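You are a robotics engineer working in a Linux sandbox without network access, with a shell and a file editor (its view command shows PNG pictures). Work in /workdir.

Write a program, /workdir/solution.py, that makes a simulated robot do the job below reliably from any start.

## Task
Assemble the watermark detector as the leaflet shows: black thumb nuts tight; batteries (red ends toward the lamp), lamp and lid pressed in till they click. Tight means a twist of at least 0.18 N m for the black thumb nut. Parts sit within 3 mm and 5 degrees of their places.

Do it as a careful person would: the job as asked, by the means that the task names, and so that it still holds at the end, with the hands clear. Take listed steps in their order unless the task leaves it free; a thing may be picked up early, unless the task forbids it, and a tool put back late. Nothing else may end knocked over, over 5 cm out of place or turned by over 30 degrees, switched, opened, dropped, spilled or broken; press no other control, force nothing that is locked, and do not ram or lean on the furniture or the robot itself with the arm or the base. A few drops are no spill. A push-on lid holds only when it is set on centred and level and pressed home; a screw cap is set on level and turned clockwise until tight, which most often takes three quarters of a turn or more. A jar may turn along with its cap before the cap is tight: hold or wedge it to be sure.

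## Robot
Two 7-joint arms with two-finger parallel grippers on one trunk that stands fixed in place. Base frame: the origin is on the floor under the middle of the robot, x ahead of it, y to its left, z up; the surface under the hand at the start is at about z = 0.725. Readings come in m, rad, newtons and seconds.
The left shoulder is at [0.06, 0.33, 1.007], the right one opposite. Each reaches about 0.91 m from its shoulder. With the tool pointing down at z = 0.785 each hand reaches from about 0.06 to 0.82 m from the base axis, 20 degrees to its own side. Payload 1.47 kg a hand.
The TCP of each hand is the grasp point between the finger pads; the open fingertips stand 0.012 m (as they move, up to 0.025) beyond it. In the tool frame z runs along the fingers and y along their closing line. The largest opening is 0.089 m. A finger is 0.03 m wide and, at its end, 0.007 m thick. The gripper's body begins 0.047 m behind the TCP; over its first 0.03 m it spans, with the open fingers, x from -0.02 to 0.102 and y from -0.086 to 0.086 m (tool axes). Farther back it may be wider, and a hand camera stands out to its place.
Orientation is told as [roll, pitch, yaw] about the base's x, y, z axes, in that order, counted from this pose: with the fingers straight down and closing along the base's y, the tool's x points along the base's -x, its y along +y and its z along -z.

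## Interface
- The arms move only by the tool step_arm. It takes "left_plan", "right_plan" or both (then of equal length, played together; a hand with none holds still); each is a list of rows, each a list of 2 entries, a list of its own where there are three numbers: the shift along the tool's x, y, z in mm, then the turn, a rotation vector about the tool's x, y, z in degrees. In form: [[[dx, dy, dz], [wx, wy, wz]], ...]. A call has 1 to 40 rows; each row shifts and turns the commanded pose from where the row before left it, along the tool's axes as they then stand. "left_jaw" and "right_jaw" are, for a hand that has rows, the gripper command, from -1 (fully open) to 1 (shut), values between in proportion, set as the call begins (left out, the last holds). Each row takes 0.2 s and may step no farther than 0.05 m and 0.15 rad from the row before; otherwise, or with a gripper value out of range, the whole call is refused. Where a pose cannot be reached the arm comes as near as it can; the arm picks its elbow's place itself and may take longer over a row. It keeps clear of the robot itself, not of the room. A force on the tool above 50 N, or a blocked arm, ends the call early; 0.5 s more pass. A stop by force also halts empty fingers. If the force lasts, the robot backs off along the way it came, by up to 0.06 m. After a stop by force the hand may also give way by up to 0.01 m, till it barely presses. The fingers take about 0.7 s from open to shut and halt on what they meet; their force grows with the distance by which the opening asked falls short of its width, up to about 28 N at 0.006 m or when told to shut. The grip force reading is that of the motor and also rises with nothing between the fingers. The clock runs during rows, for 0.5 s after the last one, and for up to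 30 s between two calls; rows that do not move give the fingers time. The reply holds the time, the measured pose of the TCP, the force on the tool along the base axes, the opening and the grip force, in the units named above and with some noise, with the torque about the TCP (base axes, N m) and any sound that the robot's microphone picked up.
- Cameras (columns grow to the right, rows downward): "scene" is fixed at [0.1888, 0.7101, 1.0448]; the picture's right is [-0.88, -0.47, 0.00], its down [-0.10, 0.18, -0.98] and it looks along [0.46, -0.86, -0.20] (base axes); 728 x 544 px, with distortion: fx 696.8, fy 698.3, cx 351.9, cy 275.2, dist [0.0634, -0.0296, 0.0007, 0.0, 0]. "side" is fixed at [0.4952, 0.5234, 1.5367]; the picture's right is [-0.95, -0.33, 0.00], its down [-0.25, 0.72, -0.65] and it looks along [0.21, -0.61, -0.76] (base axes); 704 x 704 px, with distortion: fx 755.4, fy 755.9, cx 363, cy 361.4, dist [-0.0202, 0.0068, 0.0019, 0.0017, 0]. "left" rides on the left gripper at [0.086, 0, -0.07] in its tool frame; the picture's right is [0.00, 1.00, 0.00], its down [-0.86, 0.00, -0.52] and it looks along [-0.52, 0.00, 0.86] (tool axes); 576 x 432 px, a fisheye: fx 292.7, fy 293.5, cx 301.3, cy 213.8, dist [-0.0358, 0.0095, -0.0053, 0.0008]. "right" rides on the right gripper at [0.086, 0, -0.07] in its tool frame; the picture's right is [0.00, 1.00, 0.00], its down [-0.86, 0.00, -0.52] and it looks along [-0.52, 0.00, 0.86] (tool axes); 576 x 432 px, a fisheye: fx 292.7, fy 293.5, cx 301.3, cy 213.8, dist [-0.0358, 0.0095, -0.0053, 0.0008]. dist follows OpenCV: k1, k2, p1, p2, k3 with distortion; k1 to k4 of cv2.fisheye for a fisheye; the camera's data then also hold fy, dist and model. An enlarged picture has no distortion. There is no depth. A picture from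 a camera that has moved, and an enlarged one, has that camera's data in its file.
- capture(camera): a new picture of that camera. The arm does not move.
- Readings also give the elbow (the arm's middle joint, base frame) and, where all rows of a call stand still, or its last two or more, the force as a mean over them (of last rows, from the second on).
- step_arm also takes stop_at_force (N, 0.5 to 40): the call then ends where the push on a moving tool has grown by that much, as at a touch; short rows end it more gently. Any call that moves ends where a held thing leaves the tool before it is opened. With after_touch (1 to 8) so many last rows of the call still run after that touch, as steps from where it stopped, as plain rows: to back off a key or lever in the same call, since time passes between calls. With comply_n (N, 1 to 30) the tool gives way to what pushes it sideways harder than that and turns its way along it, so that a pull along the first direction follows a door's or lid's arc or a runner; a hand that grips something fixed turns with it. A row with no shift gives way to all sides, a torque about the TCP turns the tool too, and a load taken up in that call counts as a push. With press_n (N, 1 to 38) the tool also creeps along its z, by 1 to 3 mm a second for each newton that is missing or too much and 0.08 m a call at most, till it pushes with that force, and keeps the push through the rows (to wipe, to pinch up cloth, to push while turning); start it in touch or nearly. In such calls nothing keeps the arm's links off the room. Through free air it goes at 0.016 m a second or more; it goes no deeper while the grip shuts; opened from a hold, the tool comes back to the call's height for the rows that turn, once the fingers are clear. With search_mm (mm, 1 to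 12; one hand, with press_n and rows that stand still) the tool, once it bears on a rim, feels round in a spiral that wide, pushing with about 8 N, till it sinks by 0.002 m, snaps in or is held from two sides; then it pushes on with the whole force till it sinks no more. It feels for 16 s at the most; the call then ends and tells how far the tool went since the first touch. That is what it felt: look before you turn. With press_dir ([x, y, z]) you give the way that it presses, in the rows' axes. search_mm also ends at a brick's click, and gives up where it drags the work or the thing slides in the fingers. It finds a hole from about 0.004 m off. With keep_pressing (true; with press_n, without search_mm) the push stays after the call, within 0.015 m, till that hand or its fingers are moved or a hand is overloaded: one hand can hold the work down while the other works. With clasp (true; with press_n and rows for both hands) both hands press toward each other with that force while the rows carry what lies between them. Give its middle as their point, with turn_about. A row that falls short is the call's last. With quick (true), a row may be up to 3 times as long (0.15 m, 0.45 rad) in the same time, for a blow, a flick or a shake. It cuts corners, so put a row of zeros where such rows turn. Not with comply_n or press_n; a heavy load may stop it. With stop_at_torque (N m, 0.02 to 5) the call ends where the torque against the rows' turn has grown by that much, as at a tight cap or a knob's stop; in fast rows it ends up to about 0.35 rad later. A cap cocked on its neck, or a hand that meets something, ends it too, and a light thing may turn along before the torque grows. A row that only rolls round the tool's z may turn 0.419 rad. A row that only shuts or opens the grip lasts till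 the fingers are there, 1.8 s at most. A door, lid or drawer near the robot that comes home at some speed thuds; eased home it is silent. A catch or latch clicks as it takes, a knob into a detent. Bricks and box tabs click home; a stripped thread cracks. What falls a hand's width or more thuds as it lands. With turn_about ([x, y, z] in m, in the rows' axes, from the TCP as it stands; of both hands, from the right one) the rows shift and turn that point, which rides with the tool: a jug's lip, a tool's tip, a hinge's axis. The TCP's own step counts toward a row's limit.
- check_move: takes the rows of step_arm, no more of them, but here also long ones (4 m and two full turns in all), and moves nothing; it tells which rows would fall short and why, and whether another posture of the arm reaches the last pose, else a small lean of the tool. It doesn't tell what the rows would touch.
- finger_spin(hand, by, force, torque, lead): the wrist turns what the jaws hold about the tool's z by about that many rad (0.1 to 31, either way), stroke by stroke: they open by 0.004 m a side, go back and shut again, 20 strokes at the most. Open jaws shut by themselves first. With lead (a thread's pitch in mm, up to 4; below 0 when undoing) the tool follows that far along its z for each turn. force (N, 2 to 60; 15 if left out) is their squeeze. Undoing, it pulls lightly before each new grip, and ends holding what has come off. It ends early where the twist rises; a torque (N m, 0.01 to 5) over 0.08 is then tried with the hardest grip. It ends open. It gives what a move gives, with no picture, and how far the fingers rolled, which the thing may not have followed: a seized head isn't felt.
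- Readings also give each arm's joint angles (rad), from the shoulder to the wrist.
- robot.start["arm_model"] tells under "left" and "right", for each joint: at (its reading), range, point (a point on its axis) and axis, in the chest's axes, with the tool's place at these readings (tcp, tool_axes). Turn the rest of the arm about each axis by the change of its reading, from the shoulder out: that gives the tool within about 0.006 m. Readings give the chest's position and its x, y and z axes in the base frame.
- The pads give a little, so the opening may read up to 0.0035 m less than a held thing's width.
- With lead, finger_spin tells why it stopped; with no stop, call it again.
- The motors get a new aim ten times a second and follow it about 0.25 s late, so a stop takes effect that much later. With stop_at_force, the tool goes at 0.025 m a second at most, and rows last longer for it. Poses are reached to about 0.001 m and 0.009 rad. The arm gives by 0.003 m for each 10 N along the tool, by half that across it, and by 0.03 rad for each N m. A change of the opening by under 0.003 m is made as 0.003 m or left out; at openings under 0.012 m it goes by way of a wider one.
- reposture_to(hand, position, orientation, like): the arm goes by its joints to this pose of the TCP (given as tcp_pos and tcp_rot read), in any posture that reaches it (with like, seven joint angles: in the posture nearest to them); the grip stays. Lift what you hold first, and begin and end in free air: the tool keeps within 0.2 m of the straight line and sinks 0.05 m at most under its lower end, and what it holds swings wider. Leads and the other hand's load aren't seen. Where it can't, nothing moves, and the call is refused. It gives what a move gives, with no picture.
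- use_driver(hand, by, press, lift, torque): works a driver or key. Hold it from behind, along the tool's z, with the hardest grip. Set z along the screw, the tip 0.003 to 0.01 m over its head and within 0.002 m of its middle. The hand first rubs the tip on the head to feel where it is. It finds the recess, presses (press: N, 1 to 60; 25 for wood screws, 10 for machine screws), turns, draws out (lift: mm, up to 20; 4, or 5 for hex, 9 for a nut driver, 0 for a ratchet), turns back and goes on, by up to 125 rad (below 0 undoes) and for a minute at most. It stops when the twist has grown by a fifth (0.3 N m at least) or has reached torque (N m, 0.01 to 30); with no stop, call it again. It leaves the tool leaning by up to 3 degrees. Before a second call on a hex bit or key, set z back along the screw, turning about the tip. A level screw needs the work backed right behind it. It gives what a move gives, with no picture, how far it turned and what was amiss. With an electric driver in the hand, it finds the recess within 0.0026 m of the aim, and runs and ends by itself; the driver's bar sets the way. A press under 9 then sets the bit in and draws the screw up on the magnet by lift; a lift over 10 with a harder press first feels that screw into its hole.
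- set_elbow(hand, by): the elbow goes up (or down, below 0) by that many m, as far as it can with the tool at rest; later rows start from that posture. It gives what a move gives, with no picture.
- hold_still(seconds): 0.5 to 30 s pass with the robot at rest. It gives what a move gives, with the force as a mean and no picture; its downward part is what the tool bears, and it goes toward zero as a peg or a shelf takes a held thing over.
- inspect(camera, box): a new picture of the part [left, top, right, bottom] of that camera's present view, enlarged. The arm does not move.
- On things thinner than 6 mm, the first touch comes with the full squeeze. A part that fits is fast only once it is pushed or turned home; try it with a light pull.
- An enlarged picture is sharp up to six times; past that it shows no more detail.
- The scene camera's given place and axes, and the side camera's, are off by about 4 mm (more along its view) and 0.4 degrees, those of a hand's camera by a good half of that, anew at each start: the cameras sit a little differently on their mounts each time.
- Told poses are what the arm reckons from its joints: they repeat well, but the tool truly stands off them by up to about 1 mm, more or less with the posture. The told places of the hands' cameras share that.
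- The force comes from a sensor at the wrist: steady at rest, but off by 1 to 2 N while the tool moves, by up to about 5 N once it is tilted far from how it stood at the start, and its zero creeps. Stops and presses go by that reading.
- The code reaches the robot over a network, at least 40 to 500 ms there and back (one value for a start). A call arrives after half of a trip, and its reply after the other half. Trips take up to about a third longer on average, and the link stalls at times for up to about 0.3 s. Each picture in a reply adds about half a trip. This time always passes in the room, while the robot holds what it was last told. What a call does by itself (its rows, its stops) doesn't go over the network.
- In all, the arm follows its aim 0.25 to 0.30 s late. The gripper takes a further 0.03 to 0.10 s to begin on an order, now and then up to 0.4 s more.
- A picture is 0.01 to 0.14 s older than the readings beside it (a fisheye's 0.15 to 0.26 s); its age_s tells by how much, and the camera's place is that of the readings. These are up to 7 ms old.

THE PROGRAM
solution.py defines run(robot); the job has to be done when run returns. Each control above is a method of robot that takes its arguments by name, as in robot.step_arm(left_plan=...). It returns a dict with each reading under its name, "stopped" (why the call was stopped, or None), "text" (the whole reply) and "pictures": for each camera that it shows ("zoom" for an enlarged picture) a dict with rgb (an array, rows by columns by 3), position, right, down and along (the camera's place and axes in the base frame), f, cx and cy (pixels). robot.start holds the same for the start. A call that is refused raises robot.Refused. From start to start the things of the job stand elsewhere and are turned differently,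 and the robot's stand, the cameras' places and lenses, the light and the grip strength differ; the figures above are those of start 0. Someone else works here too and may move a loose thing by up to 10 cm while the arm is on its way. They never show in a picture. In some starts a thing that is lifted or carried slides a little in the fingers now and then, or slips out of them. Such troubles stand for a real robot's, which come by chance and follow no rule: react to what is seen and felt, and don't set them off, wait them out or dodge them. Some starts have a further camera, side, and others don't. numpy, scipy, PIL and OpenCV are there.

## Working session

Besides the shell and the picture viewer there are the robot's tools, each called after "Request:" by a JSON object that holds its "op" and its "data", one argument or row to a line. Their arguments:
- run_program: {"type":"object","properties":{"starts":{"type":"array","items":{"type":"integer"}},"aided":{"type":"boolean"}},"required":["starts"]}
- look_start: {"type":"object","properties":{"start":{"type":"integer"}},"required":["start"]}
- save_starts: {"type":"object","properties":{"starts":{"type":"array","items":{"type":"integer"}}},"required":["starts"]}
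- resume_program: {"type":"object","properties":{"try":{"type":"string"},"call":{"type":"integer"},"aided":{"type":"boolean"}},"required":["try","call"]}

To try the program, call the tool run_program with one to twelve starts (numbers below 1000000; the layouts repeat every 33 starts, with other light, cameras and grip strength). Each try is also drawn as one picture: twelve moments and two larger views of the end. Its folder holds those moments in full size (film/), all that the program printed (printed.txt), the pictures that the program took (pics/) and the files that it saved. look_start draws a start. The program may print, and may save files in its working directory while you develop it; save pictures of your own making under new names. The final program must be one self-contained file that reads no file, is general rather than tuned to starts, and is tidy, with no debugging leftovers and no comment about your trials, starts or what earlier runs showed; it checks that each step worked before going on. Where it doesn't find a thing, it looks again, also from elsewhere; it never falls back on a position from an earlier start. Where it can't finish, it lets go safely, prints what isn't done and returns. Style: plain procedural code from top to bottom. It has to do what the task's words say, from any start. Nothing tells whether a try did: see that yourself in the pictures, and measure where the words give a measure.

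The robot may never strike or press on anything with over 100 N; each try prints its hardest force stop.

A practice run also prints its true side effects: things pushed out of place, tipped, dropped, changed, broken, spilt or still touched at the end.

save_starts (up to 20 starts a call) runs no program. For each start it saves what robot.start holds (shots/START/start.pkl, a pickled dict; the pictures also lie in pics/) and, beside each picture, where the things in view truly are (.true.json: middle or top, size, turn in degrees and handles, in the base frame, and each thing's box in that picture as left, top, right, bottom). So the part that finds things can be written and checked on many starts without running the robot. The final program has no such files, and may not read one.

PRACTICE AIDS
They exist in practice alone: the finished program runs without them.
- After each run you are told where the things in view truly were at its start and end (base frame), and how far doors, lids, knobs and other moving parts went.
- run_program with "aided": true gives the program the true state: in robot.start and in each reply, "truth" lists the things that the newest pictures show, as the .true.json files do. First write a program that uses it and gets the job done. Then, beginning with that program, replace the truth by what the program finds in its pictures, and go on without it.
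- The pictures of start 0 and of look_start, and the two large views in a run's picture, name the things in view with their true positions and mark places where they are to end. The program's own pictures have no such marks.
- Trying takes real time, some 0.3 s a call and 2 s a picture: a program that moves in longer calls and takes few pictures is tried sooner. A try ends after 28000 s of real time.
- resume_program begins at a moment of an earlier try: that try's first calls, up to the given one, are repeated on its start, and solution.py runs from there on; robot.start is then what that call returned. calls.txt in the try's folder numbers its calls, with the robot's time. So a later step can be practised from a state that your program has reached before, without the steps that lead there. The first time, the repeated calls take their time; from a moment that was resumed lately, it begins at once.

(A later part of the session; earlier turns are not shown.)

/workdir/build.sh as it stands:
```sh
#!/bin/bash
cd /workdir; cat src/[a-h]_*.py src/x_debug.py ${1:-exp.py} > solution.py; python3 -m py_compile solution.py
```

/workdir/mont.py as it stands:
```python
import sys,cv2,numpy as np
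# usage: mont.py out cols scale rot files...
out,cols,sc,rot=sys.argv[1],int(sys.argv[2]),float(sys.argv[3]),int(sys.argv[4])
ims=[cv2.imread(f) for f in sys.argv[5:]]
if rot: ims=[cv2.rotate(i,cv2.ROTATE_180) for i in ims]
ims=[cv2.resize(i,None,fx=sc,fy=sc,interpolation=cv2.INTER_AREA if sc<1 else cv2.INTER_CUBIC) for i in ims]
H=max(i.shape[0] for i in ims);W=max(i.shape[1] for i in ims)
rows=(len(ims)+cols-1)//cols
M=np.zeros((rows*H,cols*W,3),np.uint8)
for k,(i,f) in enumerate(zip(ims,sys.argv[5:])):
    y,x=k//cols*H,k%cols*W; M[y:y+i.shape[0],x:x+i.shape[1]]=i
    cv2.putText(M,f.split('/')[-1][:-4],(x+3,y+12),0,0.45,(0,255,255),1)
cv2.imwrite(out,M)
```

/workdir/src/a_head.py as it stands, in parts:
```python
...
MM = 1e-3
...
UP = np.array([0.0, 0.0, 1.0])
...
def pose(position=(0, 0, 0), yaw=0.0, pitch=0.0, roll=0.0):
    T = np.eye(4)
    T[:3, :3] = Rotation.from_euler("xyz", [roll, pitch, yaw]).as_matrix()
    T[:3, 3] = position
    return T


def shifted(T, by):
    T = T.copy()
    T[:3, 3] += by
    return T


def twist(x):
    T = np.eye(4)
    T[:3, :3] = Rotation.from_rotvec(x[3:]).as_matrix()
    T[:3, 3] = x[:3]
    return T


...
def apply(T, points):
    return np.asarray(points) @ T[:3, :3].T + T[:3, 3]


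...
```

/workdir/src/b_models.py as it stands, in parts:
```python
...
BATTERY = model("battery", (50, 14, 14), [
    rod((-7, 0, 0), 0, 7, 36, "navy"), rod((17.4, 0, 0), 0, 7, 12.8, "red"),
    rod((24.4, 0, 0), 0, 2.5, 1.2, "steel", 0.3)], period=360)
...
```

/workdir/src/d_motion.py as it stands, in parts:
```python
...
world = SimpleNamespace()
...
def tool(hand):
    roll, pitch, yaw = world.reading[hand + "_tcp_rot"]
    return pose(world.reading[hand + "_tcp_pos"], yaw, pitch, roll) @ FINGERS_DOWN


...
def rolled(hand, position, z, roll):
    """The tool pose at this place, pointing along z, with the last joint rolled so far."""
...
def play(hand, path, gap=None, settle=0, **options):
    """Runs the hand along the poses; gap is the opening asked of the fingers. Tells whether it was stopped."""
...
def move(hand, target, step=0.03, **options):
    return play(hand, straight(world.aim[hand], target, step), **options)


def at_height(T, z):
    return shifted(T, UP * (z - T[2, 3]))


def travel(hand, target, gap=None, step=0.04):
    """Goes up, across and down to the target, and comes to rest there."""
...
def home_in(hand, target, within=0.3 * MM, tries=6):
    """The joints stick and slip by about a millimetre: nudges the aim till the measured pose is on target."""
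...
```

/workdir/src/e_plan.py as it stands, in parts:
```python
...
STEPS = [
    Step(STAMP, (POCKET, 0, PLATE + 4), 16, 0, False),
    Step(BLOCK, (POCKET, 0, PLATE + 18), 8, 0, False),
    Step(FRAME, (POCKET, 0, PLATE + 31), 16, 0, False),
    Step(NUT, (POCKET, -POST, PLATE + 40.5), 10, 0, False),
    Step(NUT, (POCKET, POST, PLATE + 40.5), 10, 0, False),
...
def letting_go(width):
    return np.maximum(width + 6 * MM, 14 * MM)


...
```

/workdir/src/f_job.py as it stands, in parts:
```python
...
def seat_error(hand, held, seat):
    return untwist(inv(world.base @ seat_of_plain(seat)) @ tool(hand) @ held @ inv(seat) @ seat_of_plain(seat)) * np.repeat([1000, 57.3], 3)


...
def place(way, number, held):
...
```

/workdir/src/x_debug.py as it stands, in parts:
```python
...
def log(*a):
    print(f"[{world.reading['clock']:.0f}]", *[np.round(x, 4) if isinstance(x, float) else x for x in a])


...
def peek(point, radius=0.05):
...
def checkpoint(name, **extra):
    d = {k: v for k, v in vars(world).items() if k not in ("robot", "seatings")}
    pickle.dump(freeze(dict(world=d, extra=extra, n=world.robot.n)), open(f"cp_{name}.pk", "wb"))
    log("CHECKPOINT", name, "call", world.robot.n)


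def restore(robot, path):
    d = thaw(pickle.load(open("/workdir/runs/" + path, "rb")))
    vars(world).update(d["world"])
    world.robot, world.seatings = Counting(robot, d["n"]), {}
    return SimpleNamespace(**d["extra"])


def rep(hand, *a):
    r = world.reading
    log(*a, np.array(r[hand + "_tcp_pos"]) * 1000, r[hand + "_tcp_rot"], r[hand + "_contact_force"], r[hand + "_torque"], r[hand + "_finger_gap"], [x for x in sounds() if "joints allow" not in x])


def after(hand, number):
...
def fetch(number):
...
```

Request:
{"op": "resume_program", "data": {
  "try": "014_start24",
  "call": 93
}}

```text
start 24: the program ran to its end; ended at 361 s after 76 calls; force stops 0; side effects: clamp nut is still touched; picture: runs/015_start24/film.png
truly, at the start (base frame, m): detector base middle [0.459, 0.079, 0.758], turned 20.0 degrees; stamp plate middle [0.46, -0.136, 0.729], turned -55.0 degrees; clear acrylic block middle [0.357, -0.169, 0.735], turned -96.0 degrees; blue clamp frame middle [0.599, -0.07, 0.74], turned -63.0 degrees; green filter slide middle [0.614, 0.291, 0.756], turned -115.0 degrees; black thumb nut middle [0.576, -0.146, 0.731], turned 3.0 degrees; black thumb nut middle [0.463, -0.038, 0.731], turned 83.0 degrees; orange lamp plug middle [0.628, 0.127, 0.741], turned -95.0 degrees; battery middle [0.446, 0.324, 0.736], turned -79.0 degrees; battery middle [0.497, 0.334, 0.736], turned -79.0 degrees; grey battery lid middle [0.366, 0.239, 0.734], turned 11.0 degrees; filter holder middle [0.614, 0.291, 0.735], turned -25.0 degrees; battery rest middle [0.47, 0.329, 0.729], turned -79.0 degrees; frame rest middle [0.599, -0.07, 0.731], turned -63.0 degrees; purple index tab middle [0.495, -0.355, 0.738], turned -81.0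 degrees; orange index tab middle [0.42, -0.355, 0.738], turned -99.0 degrees
truly, at the end (base frame, m): detector base middle [0.459, 0.077, 0.758], turned 19.0 degrees; stamp plate middle [0.518, 0.098, 0.751], turned 19.0 degrees; clear acrylic block middle [0.518, 0.098, 0.765], turned -161.0 degrees; blue clamp frame middle [0.518, 0.098, 0.778], turned 19.0 degrees; green filter slide middle [0.614, 0.291, 0.756], turned -115.0 degrees; black thumb nut middle [0.53, 0.063, 0.788], turned 140.0 degrees; black thumb nut middle [0.506, 0.133, 0.788], turned -134.0 degrees; orange lamp plug middle [0.628, 0.127, 0.741], turned -95.0 degrees; battery middle [0.446, 0.324, 0.736], turned -79.0 degrees; battery middle [0.497, 0.334, 0.736], turned -79.0 degrees; grey battery lid middle [0.366, 0.239, 0.734], turned 11.0 degrees; filter holder middle [0.614, 0.291, 0.735], turned -25.0 degrees; battery rest middle [0.47, 0.329, 0.729], turned -79.0 degrees; frame rest middle [0.599, -0.07, 0.731], turned -63.0 degrees; green index tab middle [0.42, -0.42, 0.738], turned -88.0 degrees; comb rail middle [0.49, -0.493, 0.759], turned 0.0 degrees
.6, 0.1] [0.06, -0.13, -0.03] 0.026 []
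[256] back [529.9  62.9 808.3] [0.022, 0.005, -0.368] [-0.8, -1.7, 0.6] [-0.04, 0.03, -0.01] 0.0264 []
[259] fwd 4.4259 1.984 [530.1  62.8 807. ] [-0.007, -0.023, 1.482] [0.5, -2.5, 0.2] [-0.08, -0.2, 0.01] 0.026 []
[260] v001_after ['detector base', 'black thumb nut'] [0.53 0.48]
[260]   sits [ 0.3  -0.13  0.67  0.53  0.6  -0.08]
[263] v002_after ['detector base', 'black thumb nut'] [0.64 0.51]
[263]   sits [-0.08 -0.05  0.25  0.54  0.05  0.03]
[263] CHECKPOINT spun3 call 123
[263] STEP black thumb nut left 0.5058 0.026 [ 0.    0.   21.85]
[278] v003_pick ['black thumb nut'] 0.56
[285] gap 0.026 0.026
[293] v004_place ['detector base', 'black thumb nut'] [0.76 0.75]
[293]   base [459.76  76.95 724.79] 18.8776 in hand moved [-0.03  1.11 -0.04  0.03 -0.1   0.  ]
[295] v005_place ['detector base', 'black thumb nut'] [0.58 0.79]
[295]   base [459.67  77.21 724.91] 18.8878 in hand moved [ 0.41 -0.29 -0.04 -0.01 -0.16 -0.  ]
[303]   over [ 0.12 -0.25 12.51  0.19 -0.03 -0.39]
[305]   down True [-0.14  0.2   5.81  0.03 -0.01 -0.39] [-0.5, -0.2, 0.2]
[307] fwd 3.356 -2.112 [506.2 133.3 814.9] [0.002, -0.002, 0.754] [1.4, 3.5, 0.2] [0.03, -0.08, 0.02] 0.026 []
[313] back [505.9 132.2 814.7] [0.005, -0.005, -0.726] [2.6, -0.7, 0.1] [-0.03, 0.0, 0.0] 0.0256 []
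[316] fwd 4.639 -1.957 [506.2 133.3 814.1] [-0.004, -0.003, 0.918] [0.7, 2.5, 2.4] [0.06, 0.0, 0.04] 0.0256 []
[322] back [505.8 132.6 813.3] [0.002, -0.002, -0.562] [0.5, 0.2, 0.0] [0.03, 0.03, 0.0] 0.026 []
[325] fwd 4.793 -1.948 [505.7 133.  812.6] [-0.003, 0.0, 0.927] [-0.2, 1.2, 2.3] [-0.04, 0.04, 0.02] 0.026 []
[331] back [505.6 132.7 812.7] [0.002, 0.002, -0.553] [0.3, 0.1, 0.2] [0.0, 0.01, 0.02] 0.026 []
[334] fwd 4.796 -1.943 [505.6 132.7 811.8] [0.0, -0.002, 0.925] [-0.1, 0.5, 3.2] [0.0, 0.04, 0.03] 0.026 []
[340] back [506.3 132.4 811.2] [0.002, 0.0, -0.548] [-0.1, 0.2, 0.0] [0.0, 0.01, 0.01] 0.0264 []
[343] fwd 4.802 -1.934 [505.8 133.1 810.6] [-0.002, -0.003, 0.926] [1.1, 2.7, 1.3] [0.08, 0.12, 0.02] 0.0264 []
[348] back [505.2 132.9 809.8] [0.002, -0.003, -0.55] [0.1, 1.0, 0.9] [0.05, -0.03, -0.01] 0.0264 []
[352] fwd 4.805 -1.946 [505.3 132.5 808.7] [-0.003, -0.002, 0.923] [-0.6, 0.8, 3.0] [0.01, 0.06, 0.03] 0.026 []
[357] back [505.7 132.2 808.3] [0.002, 0.005, -1.131] [-0.6, 0.0, 0.3] [-0.06, 0.05, 0.02] 0.026 []
[361] fwd 4.2249 -1.937 [505.8 133.  807.5] [-0.002, -0.002, 0.927] [2.1, 1.5, 0.1] [-0.02, 0.06, 0.02] 0.026 []
[361] CHECKPOINT spun4 call 169
```

```bash
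cd /workdir; head -40 runs/015_start24/printed.txt | cut -c1-250
```

```text
[201] search [-2.37 -3.32  5.56  0.11  0.12  0.06] [529.7  61.8 815. ] [-0.003, 0.021, -1.807] [-0.5, -2.2, 1.2] [-0.02, -0.01, 0.01] 0.0264 ['the right tool went since the first touch: [-0.0017, -0.0042, -0.004]', 'stopped in row 2 (right hand): it 
[201] CHECKPOINT on call 94
[204] fwd 3.149 2.135 [530.   61.6 814.5] [-0.003, -0.019, 1.327] [-2.4, -3.4, 0.8] [-0.08, -0.21, 0.03] 0.0264 []
[210] back [530.5  62.2 814.4] [0.021, 0.0, -0.155] [0.9, -2.0, 0.1] [-0.07, -0.01, 0.01] 0.0264 []
[214] fwd 4.653 1.993 [530.1  62.7 813.9] [-0.005, -0.024, 1.475] [-0.5, -1.5, 2.0] [0.04, -0.06, -0.02] 0.0264 []
[219] back [529.8  62.8 813.3] [0.021, -0.004, -0.005] [0.0, -0.5, 0.3] [-0.06, 0.02, 0.01] 0.0264 []
[223] fwd 4.788 1.988 [530.   62.3 812.6] [-0.004, -0.019, 1.48] [0.2, -1.5, 1.8] [-0.04, -0.13, -0.03] 0.026 []
[228] back [529.9  62.8 812.1] [0.021, -0.003, 0.009] [0.2, -0.7, 0.2] [-0.05, 0.03, 0.01] 0.0256 []
[231] fwd 4.788 1.967 [530.   62.4 811.6] [-0.007, -0.026, 1.497] [0.2, -1.9, 2.1] [-0.03, -0.15, -0.03] 0.0256 []
[237] back [530.5  63.  811.1] [0.025, -0.005, 0.018] [1.0, -0.8, 1.3] [0.01, -0.01, -0.03] 0.026 []
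[241] fwd 4.807 1.984 [530.1  63.3 810.4] [-0.007, -0.023, 1.489] [-0.9, -0.9, 3.0] [0.06, -0.16, 0.02] 0.0256 []
[247] back [530.3  63.1 809.4] [0.021, 0.0, 0.012] [0.3, 0.3, 0.1] [-0.07, -0.02, 0.0] 0.026 []
[250] fwd 4.805 1.981 [530.2  63.4 808.4] [-0.007, -0.024, 1.485] [-0.7, -0.6, 0.1] [0.06, -0.13, -0.03] 0.026 []
[256] back [529.9  62.9 808.3] [0.022, 0.005, -0.368] [-0.8, -1.7, 0.6] [-0.04, 0.03, -0.01] 0.0264 []
[259] fwd 4.4259 1.984 [530.1  62.8 807. ] [-0.007, -0.023, 1.482] [0.5, -2.5, 0.2] [-0.08, -0.2, 0.01] 0.026 []
[260] v001_after ['detector base', 'black thumb nut'] [0.53 0.48]
[260]   sits [ 0.3  -0.13  0.67  0.53  0.6  -0.08]
[263] v002_after ['detector base', 'black thumb nut'] [0.64 0.51]
[263]   sits [-0.08 -0.05  0.25  0.54  0.05  0.03]
[263] CHECKPOINT spun3 call 123
[263] STEP black thumb nut left 0.5058 0.026 [ 0.    0.   21.85]
[278] v003_pick ['black thumb nut'] 0.56
[285] gap 0.026 0.026
[293] v004_place ['detector base', 'black thumb nut'] [0.76 0.75]
[293]   base [459.76  76.95 724.79] 18.8776 in hand moved [-0.03  1.11 -0.04  0.03 -0.1   0.  ]
[295] v005_place ['detector base', 'black thumb nut'] [0.58 0.79]
[295]   base [459.67  77.21 724.91] 18.8878 in hand moved [ 0.41 -0.29 -0.04 -0.01 -0.16 -0.  ]
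[303]   over [ 0.12 -0.25 12.51  0.19 -0.03 -0.39]
[305]   down True [-0.14  0.2   5.81  0.03 -0.01 -0.39] [-0.5, -0.2, 0.2]
[307] fwd 3.356 -2.112 [506.2 133.3 814.9] [0.002, -0.002, 0.754] [1.4, 3.5, 0.2] [0.03, -0.08, 0.02] 0.026 []
[313] back [505.9 132.2 814.7] [0.005, -0.005, -0.726] [2.6, -0.7, 0.1] [-0.03, 0.0, 0.0] 0.0256 []
[316] fwd 4.639 -1.957 [506.2 133.3 814.1] [-0.004, -0.003, 0.918] [0.7, 2.5, 2.4] [0.06, 0.0, 0.04] 0.0256 []
[322] back [505.8 132.6 813.3] [0.002, -0.002, -0.562] [0.5, 0.2, 0.0] [0.03, 0.03, 0.0] 0.026 []
[325] fwd 4.793 -1.948 [505.7 133.  812.6] [-0.003, 0.0, 0.927] [-0.2, 1.2, 2.3] [-0.04, 0.04, 0.02] 0.026 []
[331] back [505.6 132.7 812.7] [0.002, 0.002, -0.553] [0.3, 0.1, 0.2] [0.0, 0.01, 0.02] 0.026 []
[334] fwd 4.796 -1.943 [505.6 132.7 811.8] [0.0, -0.002, 0.925] [-0.1, 0.5, 3.2] [0.0, 0.04, 0.03] 0.026 []
[340] back [506.3 132.4 811.2] [0.002, 0.0, -0.548] [-0.1, 0.2, 0.0] [0.0, 0.01, 0.01] 0.0264 []
[343] fwd 4.802 -1.934 [505.8 133.1 810.6] [-0.002, -0.003, 0.926] [1.1, 2.7, 1.3] [0.08, 0.12, 0.02] 0.0264 []
[348] back [505.2 132.9 809.8] [0.002, -0.003, -0.55] [0.1, 1.0, 0.9] [0.05, -0.03, -0.01] 0.0264 []
[352] fwd 4.805 -1.946 [505.3 132.5 808.7] [-0.003, -0.002, 0.923] [-0.6, 0.8, 3.0] [0.01, 0.06, 0.03] 0.026 []
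```

```bash
cd /workdir && cat > exp2.py <<'EOF'
def regrip(hand, to=-2.0):
    roll = world.reading[hand + "_joint angles"][6] * (1 if hand == "right" else -1)
    play(hand, [], 0.036, settle=1)
    back = roll - to
    n = int(abs(back) / 0.41) + 1
    play(hand, [world.aim[hand] @ pose(yaw=-back * (i + 1) / n) for i in range(n)])
    play(hand, [], 0.0, settle=1)
    rep(hand, "back")


def run(robot):
    x = restore(robot, "015_start24/cp_spun4.pk")
    way, held, hand = x.way, x.held, x.way.hand
    for k in range(3):
        regrip(hand)
        stopped = play(hand, [world.aim[hand] @ pose(yaw=0.2 * (i + 1)) for i in range(20)], stop_at_torque=0.08, press_n=10)
        rep(hand, "fwd", world.reading[hand + "_joint angles"][6])
        if stopped:
            break
    for i in range(10):
        play(hand, [world.aim[hand] @ pose(yaw=0.1)], settle=2, press_n=12)
        rep(hand, "inch", world.reading[hand + "_joint angles"][6])
        if abs(world.reading[hand + "_torque"][2]) > 0.3:
            break
    play(hand, [], settle=3)
    rep(hand, "rest")
    play(hand, [], 0.04, settle=2)
    rep(hand, "open")
    move(hand, shifted(world.aim[hand], UP * 0.05), 0.015, settle=2)
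    after(hand, 4)
    after(hand, 3)
    peek(apply(world.base, [0.06, 0, 0.06]))
    checkpoint("tight4", way=way, held=held)
EOF
./build.sh exp2.py
```

```text
(no output)
```

Request:
{"op": "resume_program", "data": {
  "try": "015_start24",
  "call": 169
}}

```text
start 24: the program ran to its end; ended at 400 s after 25 calls; force stops 0; side effects: none; picture: runs/016_start24/film.png
truly, at the start (base frame, m): detector base middle [0.459, 0.079, 0.758], turned 20.0 degrees; stamp plate middle [0.46, -0.136, 0.729], turned -55.0 degrees; clear acrylic block middle [0.357, -0.169, 0.735], turned -96.0 degrees; blue clamp frame middle [0.599, -0.07, 0.74], turned -63.0 degrees; green filter slide middle [0.614, 0.291, 0.756], turned -115.0 degrees; black thumb nut middle [0.576, -0.146, 0.731], turned 3.0 degrees; black thumb nut middle [0.463, -0.038, 0.731], turned 83.0 degrees; orange lamp plug middle [0.628, 0.127, 0.741], turned -95.0 degrees; battery middle [0.446, 0.324, 0.736], turned -79.0 degrees; battery middle [0.497, 0.334, 0.736], turned -79.0 degrees; grey battery lid middle [0.366, 0.239, 0.734], turned 11.0 degrees; filter holder middle [0.614, 0.291, 0.735], turned -25.0 degrees; battery rest middle [0.47, 0.329, 0.729], turned -79.0 degrees; frame rest middle [0.599, -0.07, 0.731], turned -63.0 degrees; purple index tab middle [0.495, -0.355, 0.738], turned -81.0 degrees; orange index tab middle [0.42, -0.355, 0.738], turned -99.0 degrees
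truly, at the end (base frame, m): detector base middle [0.459, 0.077, 0.758], turned 19.0 degrees; stamp plate middle [0.518, 0.098, 0.751], turned 19.0 degrees; clear acrylic block middle [0.518, 0.097, 0.765], turned -161.0 degrees; blue clamp frame middle [0.518, 0.097, 0.778], turned 19.0 degrees; green filter slide middle [0.614, 0.291, 0.756], turned -115.0 degrees; black thumb nut middle [0.53, 0.063, 0.788], turned 140.0 degrees; black thumb nut middle [0.506, 0.133, 0.788], turned -69.0 degrees; orange lamp plug middle [0.628, 0.127, 0.741], turned -95.0 degrees; battery middle [0.446, 0.324, 0.736], turned -79.0 degrees; battery middle [0.497, 0.334, 0.736], turned -79.0 degrees; grey battery lid middle [0.366, 0.239, 0.734], turned 11.0 degrees; filter holder middle [0.614, 0.291, 0.735], turned -25.0 degrees; battery rest middle [0.47, 0.329, 0.729], turned -79.0 degrees; frame rest middle [0.599, -0.07, 0.731], turned -63.0 degrees; green index tab middle [0.42, -0.42, 0.738], turned -88.0 degrees; comb rail middle [0.49, -0.493, 0.759], turned 0.0 degrees
[366] back [505.7 132.3 807.4] [0.003, 0.0, -1.423] [0.3, 0.1, 0.1] [-0.04, 0.06, 0.01] 0.026 []
[372] fwd -1.965 [506.1 133.  806.8] [0.002, 0.0, 0.866] [-2.2, 2.5, 9.4] [0.09, 0.14, 0.04] 0.026 []
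[378] back [505.9 132.3 805.9] [0.001, -0.002, -1.447] [-4.2, 1.0, 9.8] [-0.13, -0.06, 0.03] 0.026 []
[379] fwd 1.559 [505.6 132.6 805.9] [0.002, -0.004, -1.583] [0.9, 0.2, -0.8] [-0.07, 0.07, 0.0] 0.0256 ['stopped in row 3 (left hand): the torque grew by the amount asked; the commanded pose is now the measured one']
[380] inch 1.468 [505.6 132.6 805.8] [0.002, -0.005, -1.684] [-6.4, 1.8, 13.7] [0.02, 0.16, 0.13] 0.0256 []
[382] inch 1.382 [505.6 132.6 805.8] [0.002, -0.007, -1.78] [-5.1, 1.7, 11.7] [0.07, 0.07, 0.12] 0.0256 []
[383] inch 1.292 [505.6 132.6 805.8] [0.002, -0.007, -1.883] [-5.3, 2.1, 11.8] [0.04, 0.11, 0.13] 0.0256 []
[384] inch 1.21 [505.5 132.6 805.8] [0.004, -0.003, -1.981] [-7.0, 3.0, 12.3] [0.04, 0.1, 0.13] 0.0256 []
[386] inch 1.119 [505.5 132.7 805.8] [0.003, -0.005, -2.082] [-7.1, 3.4, 12.6] [0.02, 0.08, 0.15] 0.0256 []
[387] inch 1.031 [505.5 132.7 805.8] [0.004, -0.005, -2.18] [-6.9, 3.2, 12.7] [0.08, 0.07, 0.14] 0.0256 []
[388] inch 0.942 [505.5 132.7 805.7] [0.005, -0.005, -2.281] [-6.6, 3.1, 12.1] [0.06, 0.1, 0.15] 0.0256 []
[390] inch 0.855 [505.5 132.8 805.7] [0.005, -0.005, -2.379] [-6.4, 3.4, 12.5] [0.09, 0.08, 0.15] 0.0256 []
[391] inch 0.766 [505.5 132.8 805.7] [0.005, -0.005, -2.48] [-5.7, 2.7, 10.4] [0.03, 0.05, 0.17] 0.0256 []
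[392] inch 0.677 [505.6 132.8 805.6] [0.007, -0.004, -2.578] [-6.9, 3.3, 12.3] [0.06, 0.02, 0.16] 0.0256 []
[394] rest [505.6 132.8 805.6] [0.007, -0.004, -2.578] [-6.7, 3.3, 12.0] [0.06, 0.04, 0.16] 0.0256 []
[396] open [505.6 132.8 805.6] [0.007, -0.004, -2.578] [0.0, 0.1, 0.0] [-0.02, 0.0, 0.01] 0.0395 []
[398] v001_after ['detector base', 'black thumb nut'] [0.7  0.75]
[398]   sits [ 0.11  0.05  1.04 -0.17  1.22  0.02]
[398] v002_after ['detector base', 'black thumb nut'] [0.56 0.7 ]
[398]   sits [ 0.21 -0.06  1.06 -0.75  1.18  0.01]
[398] CHECKPOINT tight4 call 194
```

```bash
cd /workdir; tail -2 runs/015_start24/calls.txt
```

```text
168 357.0 s step_arm
169 360.8 s step_arm
```

```bash
cd /workdir && python3 - <<'EOF'
s=open('exp2.py').read()
s=s[:s.index('def run')]+'''def run(robot):
    x = restore(robot, "015_start24/cp_spun4.pk")
    way, held, hand = x.way, x.held, x.way.hand
    total = 0
    for k in range(4):
        regrip(hand, -2.4)
        for i in range(12):
            play(hand, [world.aim[hand] @ twist(np.array([0, 0, 0.4 / 6.28 * MM, 0, 0, 0.4]))], settle=1)
            total += 0.4
            rep(hand, "inch", total)
            if abs(world.reading[hand + "_torque"][2]) > 0.3:
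                break
        else:
            continue
        break
    play(hand, [], 0.04, settle=2)
    rep(hand, "open")
    move(hand, shifted(world.aim[hand], UP * 0.05), 0.015, settle=2)
    after(hand, 4)
    after(hand, 3)
    peek(apply(world.base, [0.06, 0, 0.06]))
    checkpoint("tight4", way=way, held=held)
'''
open('exp2.py','w').write(s)
EOF
./build.sh exp2.py
```

```text
(no output)
```

Request:
{"op": "resume_program", "data": {
  "try": "015_start24",
  "call": 169
}}

```text
start 24: the program ran to its end; ended at 425 s after 50 calls; force stops 0; side effects: none; picture: runs/017_start24/film.png
truly, at the start (base frame, m): detector base middle [0.459, 0.079, 0.758], turned 20.0 degrees; stamp plate middle [0.46, -0.136, 0.729], turned -55.0 degrees; clear acrylic block middle [0.357, -0.169, 0.735], turned -96.0 degrees; blue clamp frame middle [0.599, -0.07, 0.74], turned -63.0 degrees; green filter slide middle [0.614, 0.291, 0.756], turned -115.0 degrees; black thumb nut middle [0.576, -0.146, 0.731], turned 3.0 degrees; black thumb nut middle [0.463, -0.038, 0.731], turned 83.0 degrees; orange lamp plug middle [0.628, 0.127, 0.741], turned -95.0 degrees; battery middle [0.446, 0.324, 0.736], turned -79.0 degrees; battery middle [0.497, 0.334, 0.736], turned -79.0 degrees; grey battery lid middle [0.366, 0.239, 0.734], turned 11.0 degrees; filter holder middle [0.614, 0.291, 0.735], turned -25.0 degrees; battery rest middle [0.47, 0.329, 0.729], turned -79.0 degrees; frame rest middle [0.599, -0.07, 0.731], turned -63.0 degrees; purple index tab middle [0.495, -0.355, 0.738], turned -81.0 degrees; orange index tab middle [0.42, -0.355, 0.738], turned -99.0 degrees
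truly, at the end (base frame, m): detector base middle [0.457, 0.08, 0.758], turned 16.0 degrees; stamp plate middle [0.516, 0.098, 0.751], turned 16.0 degrees; clear acrylic block middle [0.517, 0.098, 0.765], turned -164.0 degrees; blue clamp frame middle [0.516, 0.098, 0.778], turned 16.0 degrees; green filter slide middle [0.614, 0.291, 0.756], turned -115.0 degrees; black thumb nut middle [0.527, 0.062, 0.788], turned 132.0 degrees; black thumb nut middle [0.506, 0.133, 0.787], turned -166.0 degrees; orange lamp plug middle [0.628, 0.127, 0.741], turned -95.0 degrees; battery middle [0.446, 0.324, 0.736], turned -79.0 degrees; battery middle [0.497, 0.334, 0.736], turned -79.0 degrees; grey battery lid middle [0.366, 0.239, 0.734], turned 11.0 degrees; filter holder middle [0.614, 0.291, 0.735], turned -25.0 degrees; battery rest middle [0.47, 0.329, 0.729], turned -79.0 degrees; frame rest middle [0.599, -0.07, 0.731], turned -63.0 degrees; green index tab middle [0.42, -0.42, 0.738], turned -88.0 degrees; comb rail middle [0.49, -0.493, 0.759], turned 0.0 degrees
, 0.0, -2.642] [-2.7, 0.7, 0.8] [-0.05, -0.03, 0.05] 0.0256 []
[391] inch 6.8 [505.1 132.9 805.7] [0.0, 0.002, -3.042] [0.1, 0.6, 0.0] [-0.02, 0.05, 0.05] 0.0256 []
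[392] inch 7.2 [505.4 133.  805.6] [-0.002, 0.002, 2.845] [-1.4, 2.0, 0.4] [-0.02, -0.01, 0.09] 0.0256 []
[394] inch 7.6 [505.6 133.1 805.6] [0.0, 0.0, 2.44] [-0.8, 1.5, 2.2] [-0.01, 0.06, 0.09] 0.0256 []
[395] inch 8.0 [505.9 133.  805.7] [-0.002, 0.004, 2.042] [-1.8, 2.3, 3.5] [0.03, 0.03, 0.12] 0.0256 []
[396] inch 8.4 [506.  133.  805.7] [-0.004, 0.002, 1.646] [1.8, 2.2, 2.0] [-0.06, -0.01, 0.08] 0.0256 []
[397] inch 8.8 [506.2 133.  805.7] [-0.004, -0.002, 1.244] [1.9, 2.5, 2.0] [-0.15, -0.1, 0.14] 0.0256 []
[398] inch 9.2 [506.3 132.9 805.7] [-0.005, -0.005, 0.843] [2.1, 2.0, 2.0] [-0.15, -0.11, 0.16] 0.0256 []
[400] inch 9.6 [506.1 132.8 805.7] [-0.003, -0.004, 0.441] [2.3, 2.7, 2.1] [-0.2, -0.14, 0.11] 0.0256 []
[406] back [505.8 132.7 806. ] [0.0, -0.002, -1.045] [0.7, 0.6, 2.3] [-0.06, 0.26, 0.0] 0.0256 []
[407] inch 10.0 [505.8 132.8 805.5] [0.001, -0.001, -1.445] [0.3, 0.6, 3.2] [0.01, 0.0, 0.06] 0.0256 []
[408] inch 10.4 [505.8 132.8 805.5] [0.004, 0.002, -1.854] [0.0, 0.7, 3.1] [0.01, 0.01, 0.06] 0.0256 []
[409] inch 10.8 [505.9 132.8 805.4] [0.003, 0.005, -2.252] [1.6, 1.5, 1.9] [-0.22, -0.15, 0.1] 0.0256 []
[411] inch 11.2 [506.  132.8 805.4] [0.003, 0.005, -2.649] [2.6, 2.2, 3.4] [-0.06, 0.01, 0.1] 0.0256 []
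[412] inch 11.6 [506.  132.7 805.3] [0.0, 0.003, -3.049] [0.4, 1.6, 3.8] [0.11, -0.1, 0.1] 0.0256 []
[413] inch 12.0 [505.7 132.7 805.3] [-0.002, 0.005, 2.831] [1.0, 1.5, 3.1] [-0.03, -0.02, 0.08] 0.0256 []
[414] inch 12.4 [506.1 132.6 805.1] [0.001, 0.004, 2.436] [1.3, 1.5, 2.8] [-0.13, -0.08, 0.13] 0.026 []
[415] inch 12.8 [506.  132.4 805.1] [0.0, 0.003, 2.033] [0.9, 1.7, 4.1] [-0.04, 0.02, 0.1] 0.026 []
[416] inch 13.2 [505.7 132.9 805.2] [-0.003, -0.002, 1.636] [-0.5, 2.3, 4.5] [0.01, -0.13, 0.15] 0.026 []
[418] inch 13.6 [506.3 132.9 805.2] [-0.004, -0.007, 1.239] [1.3, 2.8, 3.4] [-0.01, -0.05, 0.29] 0.0264 []
[419] inch 14.0 [506.7 132.7 805.3] [0.0, -0.005, 0.841] [1.6, 2.0, 4.9] [-0.08, -0.08, 0.37] 0.026 []
[421] open [506.6 132.7 805.3] [0.0, -0.005, 0.841] [0.1, 0.0, 0.0] [0.0, 0.02, 0.01] 0.0401 []
[423] v001_after ['detector base', 'black thumb nut'] [0.91 0.66]
[423]   sits [-0.12 -0.1   0.76  0.36 -0.83 -0.  ]
[423] v002_after ['detector base', 'black thumb nut'] [0.86 0.59]
[423]   sits [-0.05 -0.05  1.88 -0.37 -0.68  0.02]
[423] CHECKPOINT tight4 call 219
```

```bash
cd /workdir; head -30 runs/017_start24/printed.txt
```

```text
[366] back [505.9 132.4 807.3] [0.004, 0.0, -1.021] [0.8, 0.5, 0.0] [-0.05, 0.09, 0.04] 0.0256 []
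[367] inch 0.4 [505.7 132.3 807.2] [0.002, 0.002, -1.424] [0.8, 0.3, -0.1] [0.04, 0.04, -0.02] 0.0256 []
[368] inch 0.8 [505.4 132.3 807.1] [0.001, 0.002, -1.818] [0.0, 0.0, -0.1] [0.03, 0.01, -0.02] 0.0256 []
[370] inch 1.2 [505.2 132.4 807.1] [0.002, 0.004, -2.22] [-0.5, 0.4, 0.0] [-0.01, -0.02, 0.03] 0.0256 []
[371] inch 1.6 [505.1 132.6 807. ] [0.002, 0.003, -2.622] [-2.7, 0.0, 0.5] [-0.03, 0.0, 0.04] 0.0256 []
[372] inch 2.0 [505.1 132.6 807.2] [-0.002, 0.002, -3.02] [-2.0, 1.6, 1.1] [-0.17, -0.04, 0.03] 0.0256 []
[373] inch 2.4 [504.9 133.1 807.2] [0.001, 0.002, 2.862] [-1.5, 2.2, 0.9] [-0.04, 0.03, 0.04] 0.0256 []
[374] inch 2.8 [505.1 133.3 807.1] [0.0, 0.002, 2.459] [-0.7, 2.3, 0.0] [-0.02, -0.06, -0.01] 0.0256 []
[376] inch 3.2 [505.3 133.4 807. ] [0.002, 0.002, 2.065] [-2.2, 2.7, 2.9] [0.0, 0.05, 0.01] 0.0256 []
[377] inch 3.6 [505.5 133.4 806.8] [0.002, 0.0, 1.658] [-2.6, 3.0, 3.2] [0.02, -0.02, 0.02] 0.0256 []
[378] inch 4.0 [505.7 133.4 806.7] [0.0, 0.0, 1.264] [-2.5, 2.7, 2.5] [-0.01, 0.04, 0.03] 0.0256 []
[379] inch 4.4 [505.9 133.2 806.7] [0.002, 0.0, 0.86] [-0.4, 3.5, 2.1] [0.04, 0.07, 0.02] 0.0256 []
[380] inch 4.8 [506.  133.1 806.6] [0.002, -0.002, 0.461] [2.3, 1.7, 1.8] [0.04, 0.08, 0.0] 0.0256 []
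[386] back [505.9 132.2 806.3] [0.0, -0.002, -1.039] [-1.0, -0.2, 0.5] [0.0, 0.02, -0.01] 0.026 []
[387] inch 5.2 [505.6 132.1 806.2] [0.0, 0.0, -1.438] [-0.3, 0.1, 0.1] [0.03, -0.01, -0.03] 0.0256 []
[388] inch 5.6 [505.3 132.  806. ] [0.0, 0.0, -1.839] [0.6, -0.3, 0.2] [-0.04, 0.04, 0.06] 0.0256 []
[389] inch 6.0 [505.1 132.1 806. ] [0.0, 0.0, -2.242] [-1.6, 0.4, 1.3] [0.0, -0.02, 0.01] 0.0256 []
[390] inch 6.4 [505.  132.3 805.9] [0.0, 0.0, -2.642] [-2.7, 0.7, 0.8] [-0.05, -0.03, 0.05] 0.0256 []
[391] inch 6.8 [505.1 132.9 805.7] [0.0, 0.002, -3.042] [0.1, 0.6, 0.0] [-0.02, 0.05, 0.05] 0.0256 []
[392] inch 7.2 [505.4 133.  805.6] [-0.002, 0.002, 2.845] [-1.4, 2.0, 0.4] [-0.02, -0.01, 0.09] 0.0256 []
[394] inch 7.6 [505.6 133.1 805.6] [0.0, 0.0, 2.44] [-0.8, 1.5, 2.2] [-0.01, 0.06, 0.09] 0.0256 []
[395] inch 8.0 [505.9 133.  805.7] [-0.002, 0.004, 2.042] [-1.8, 2.3, 3.5] [0.03, 0.03, 0.12] 0.0256 []
[396] inch 8.4 [506.  133.  805.7] [-0.004, 0.002, 1.646] [1.8, 2.2, 2.0] [-0.06, -0.01, 0.08] 0.0256 []
[397] inch 8.8 [506.2 133.  805.7] [-0.004, -0.002, 1.244] [1.9, 2.5, 2.0] [-0.15, -0.1, 0.14] 0.0256 []
[398] inch 9.2 [506.3 132.9 805.7] [-0.005, -0.005, 0.843] [2.1, 2.0, 2.0] [-0.15, -0.11, 0.16] 0.0256 []
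[400] inch 9.6 [506.1 132.8 805.7] [-0.003, -0.004, 0.441] [2.3, 2.7, 2.1] [-0.2, -0.14, 0.11] 0.0256 []
[406] back [505.8 132.7 806. ] [0.0, -0.002, -1.045] [0.7, 0.6, 2.3] [-0.06, 0.26, 0.0] 0.0256 []
[407] inch 10.0 [505.8 132.8 805.5] [0.001, -0.001, -1.445] [0.3, 0.6, 3.2] [0.01, 0.0, 0.06] 0.0256 []
[408] inch 10.4 [505.8 132.8 805.5] [0.004, 0.002, -1.854] [0.0, 0.7, 3.1] [0.01, 0.01, 0.06] 0.0256 []
[409] inch 10.8 [505.9 132.8 805.4] [0.003, 0.005, -2.252] [1.6, 1.5, 1.9] [-0.22, -0.15, 0.1] 0.0256 []
```

```bash
cd /workdir && python3 mont.py /tmp/m.png 3 1 0 runs/016_start24/v*.jpg runs/017_start24/v*.jpg
```

```text
(no output)
```

View /tmp/m.png

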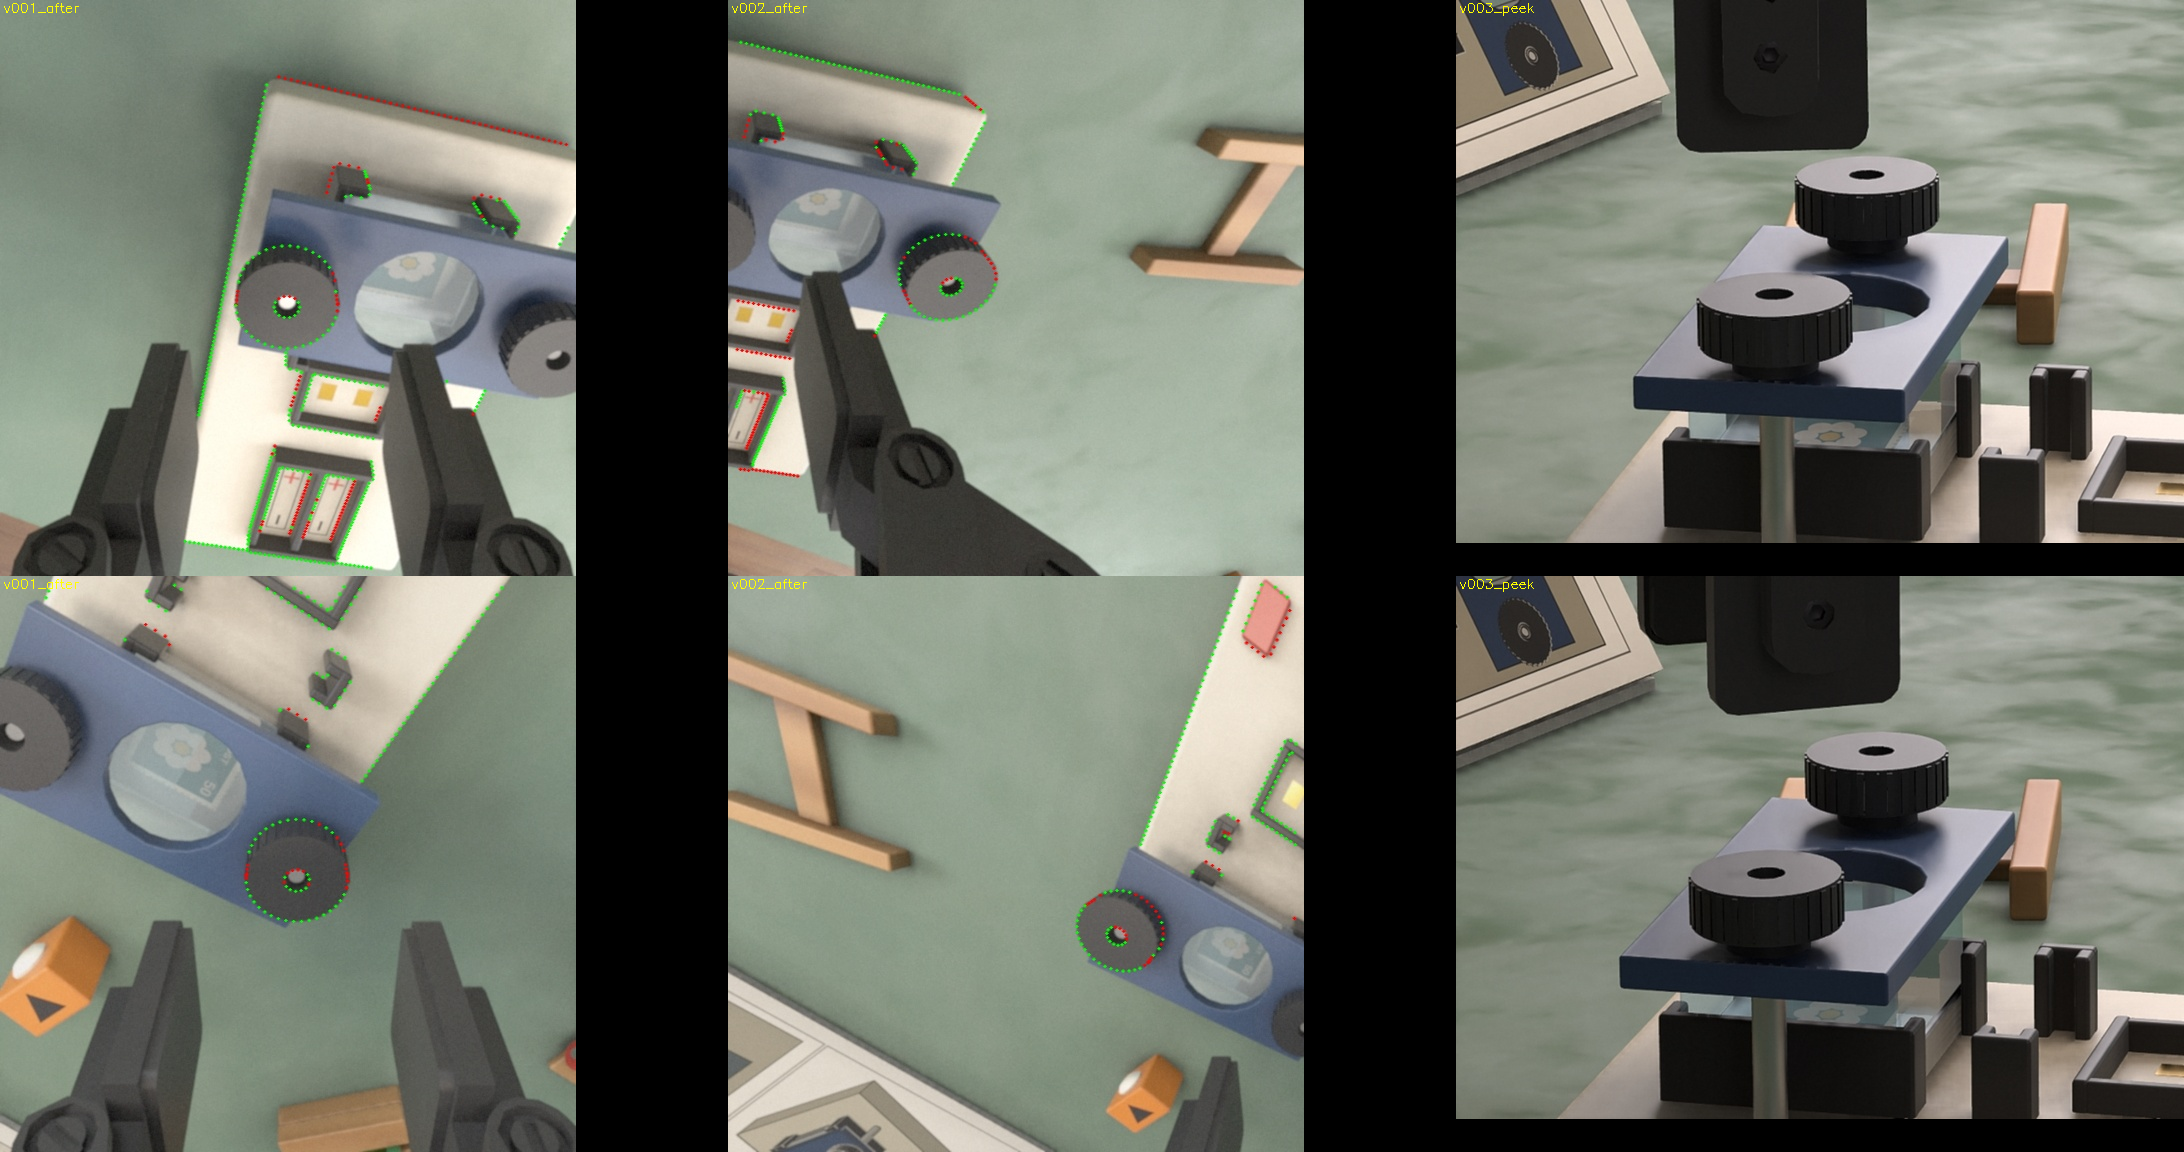

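```bash
cd /workdir
cat > exp2.py <<'EOF'
def last_joint(hand):
    return world.reading[hand + "_joint angles"][6] * (1 if hand == "right" else -1)


def screw(hand, by, step, **options):
    count = int(abs(by) / step) + 1
    lead = max(by, 0) / (2 * np.pi) * MM
    return play(hand, [world.aim[hand] @ twist(np.array([0, 0, lead, 0, 0, by]) * (i + 1) / count) for i in range(count)], **options)


def regrip(hand, to):
    play(hand, [], 0.036, settle=1)
    screw(hand, to - last_joint(hand), 0.41)
    play(hand, [], 0.0, settle=1)


def tighten(hand):
    for k in range(6):
        regrip(hand, -2.3 if k == 0 or turned > 1.0 else last_joint(hand) - 0.8)
        before, z = last_joint(hand), world.aim[hand][2, 3]
        move(hand, shifted(world.aim[hand], -UP * 1.5 * MM))
        rep(hand, "pressed")
        stopped = screw(hand, 2.3 - before, 0.2, stop_at_torque=0.28)
        turned = last_joint(hand) - before
        rep(hand, "turned", turned)
        move(hand, at_height(world.aim[hand], z - turned / 6.28 * MM))
        if stopped and turned < 0.6:
            break
    play(hand, [], 0.04, settle=1)
    move(hand, shifted(world.aim[hand], UP * 0.05), 0.015, settle=2)


def to_nut(hand, number, height):
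    target = rolled(hand, apply(world.base, np.array(STEPS[number].seat) * MM) + UP * (21.8 + height) * MM, -UP, -2.3)
    travel(hand, shifted(target, UP * 0.03), 0.04)
    move(hand, target, 0.005, stop_at_force=5, settle=1)
    home_in(hand, target, 0.5 * MM, 3)


def run(robot):
    x = restore(robot, "015_start24/cp_spun4.pk")
    hand = x.way.hand
    tighten(hand)
    after(hand, 4)
    to_nut(hand, 3, 0.5)
    tighten(hand)
    after(hand, 3)
    to_nut(hand, 4, -1)
    tighten(hand)
    after(hand, 4)
    r = robot.capture(camera=hand); world.robot.n += 1
    log([t for t in r.get("truth", []) if "nut" in t["name"] or "frame" in t["name"]])
    peek(apply(world.base, [0.06, 0, 0.06]))
    checkpoint("tight")
    for number in range(5, 10):
        step = STEPS[number]
        way, held = fetch(number)
        held = place(way, number, held)
        hand = way.hand
        rep(hand, "placed")
        peek(apply(world.base, np.array(step.seat) * MM))
        checkpoint(f"placed{number}", way=way, held=held)
        if step.clicks and step.thing is not BATTERY:
            play(hand, [], settle=10, press_n=20)
            rep(hand, "pressed", seat_error(hand, held, way.seat))
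        play(hand, [], letting_go(way.width), settle=2)
        move(hand, shifted(world.aim[hand], UP * 0.04), 0.015, settle=2)
        after(hand, number)
        if step.thing is BATTERY:
            top = apply(world.base, np.array(step.seat) * MM) + UP * 7 * MM
            target = world.aim[hand].copy()
            target[:3, 3] = top + UP * 24.4 * MM
            move(hand, shifted(target, UP * 0.012), gap=0.0, settle=3)
            move(hand, shifted(target, -UP * 0.003), 0.002, stop_at_force=3, settle=1)
            rep(hand, "touch", (tool(hand)[2, 3] - target[2, 3]) * 1000)
            for f in (8, 16, 25):
                play(hand, [], settle=6, press_n=f)
                rep(hand, "pressed", f, (tool(hand)[2, 3] - target[2, 3]) * 1000)
            move(hand, shifted(world.aim[hand], UP * 0.04), 0.015, settle=2, gap=0.06)
            after(hand, number)
    peek(apply(world.base, [0.0, 0, 0.04]), 0.1)
EOF
./build.sh exp2.py
```

```text
(no output)
```

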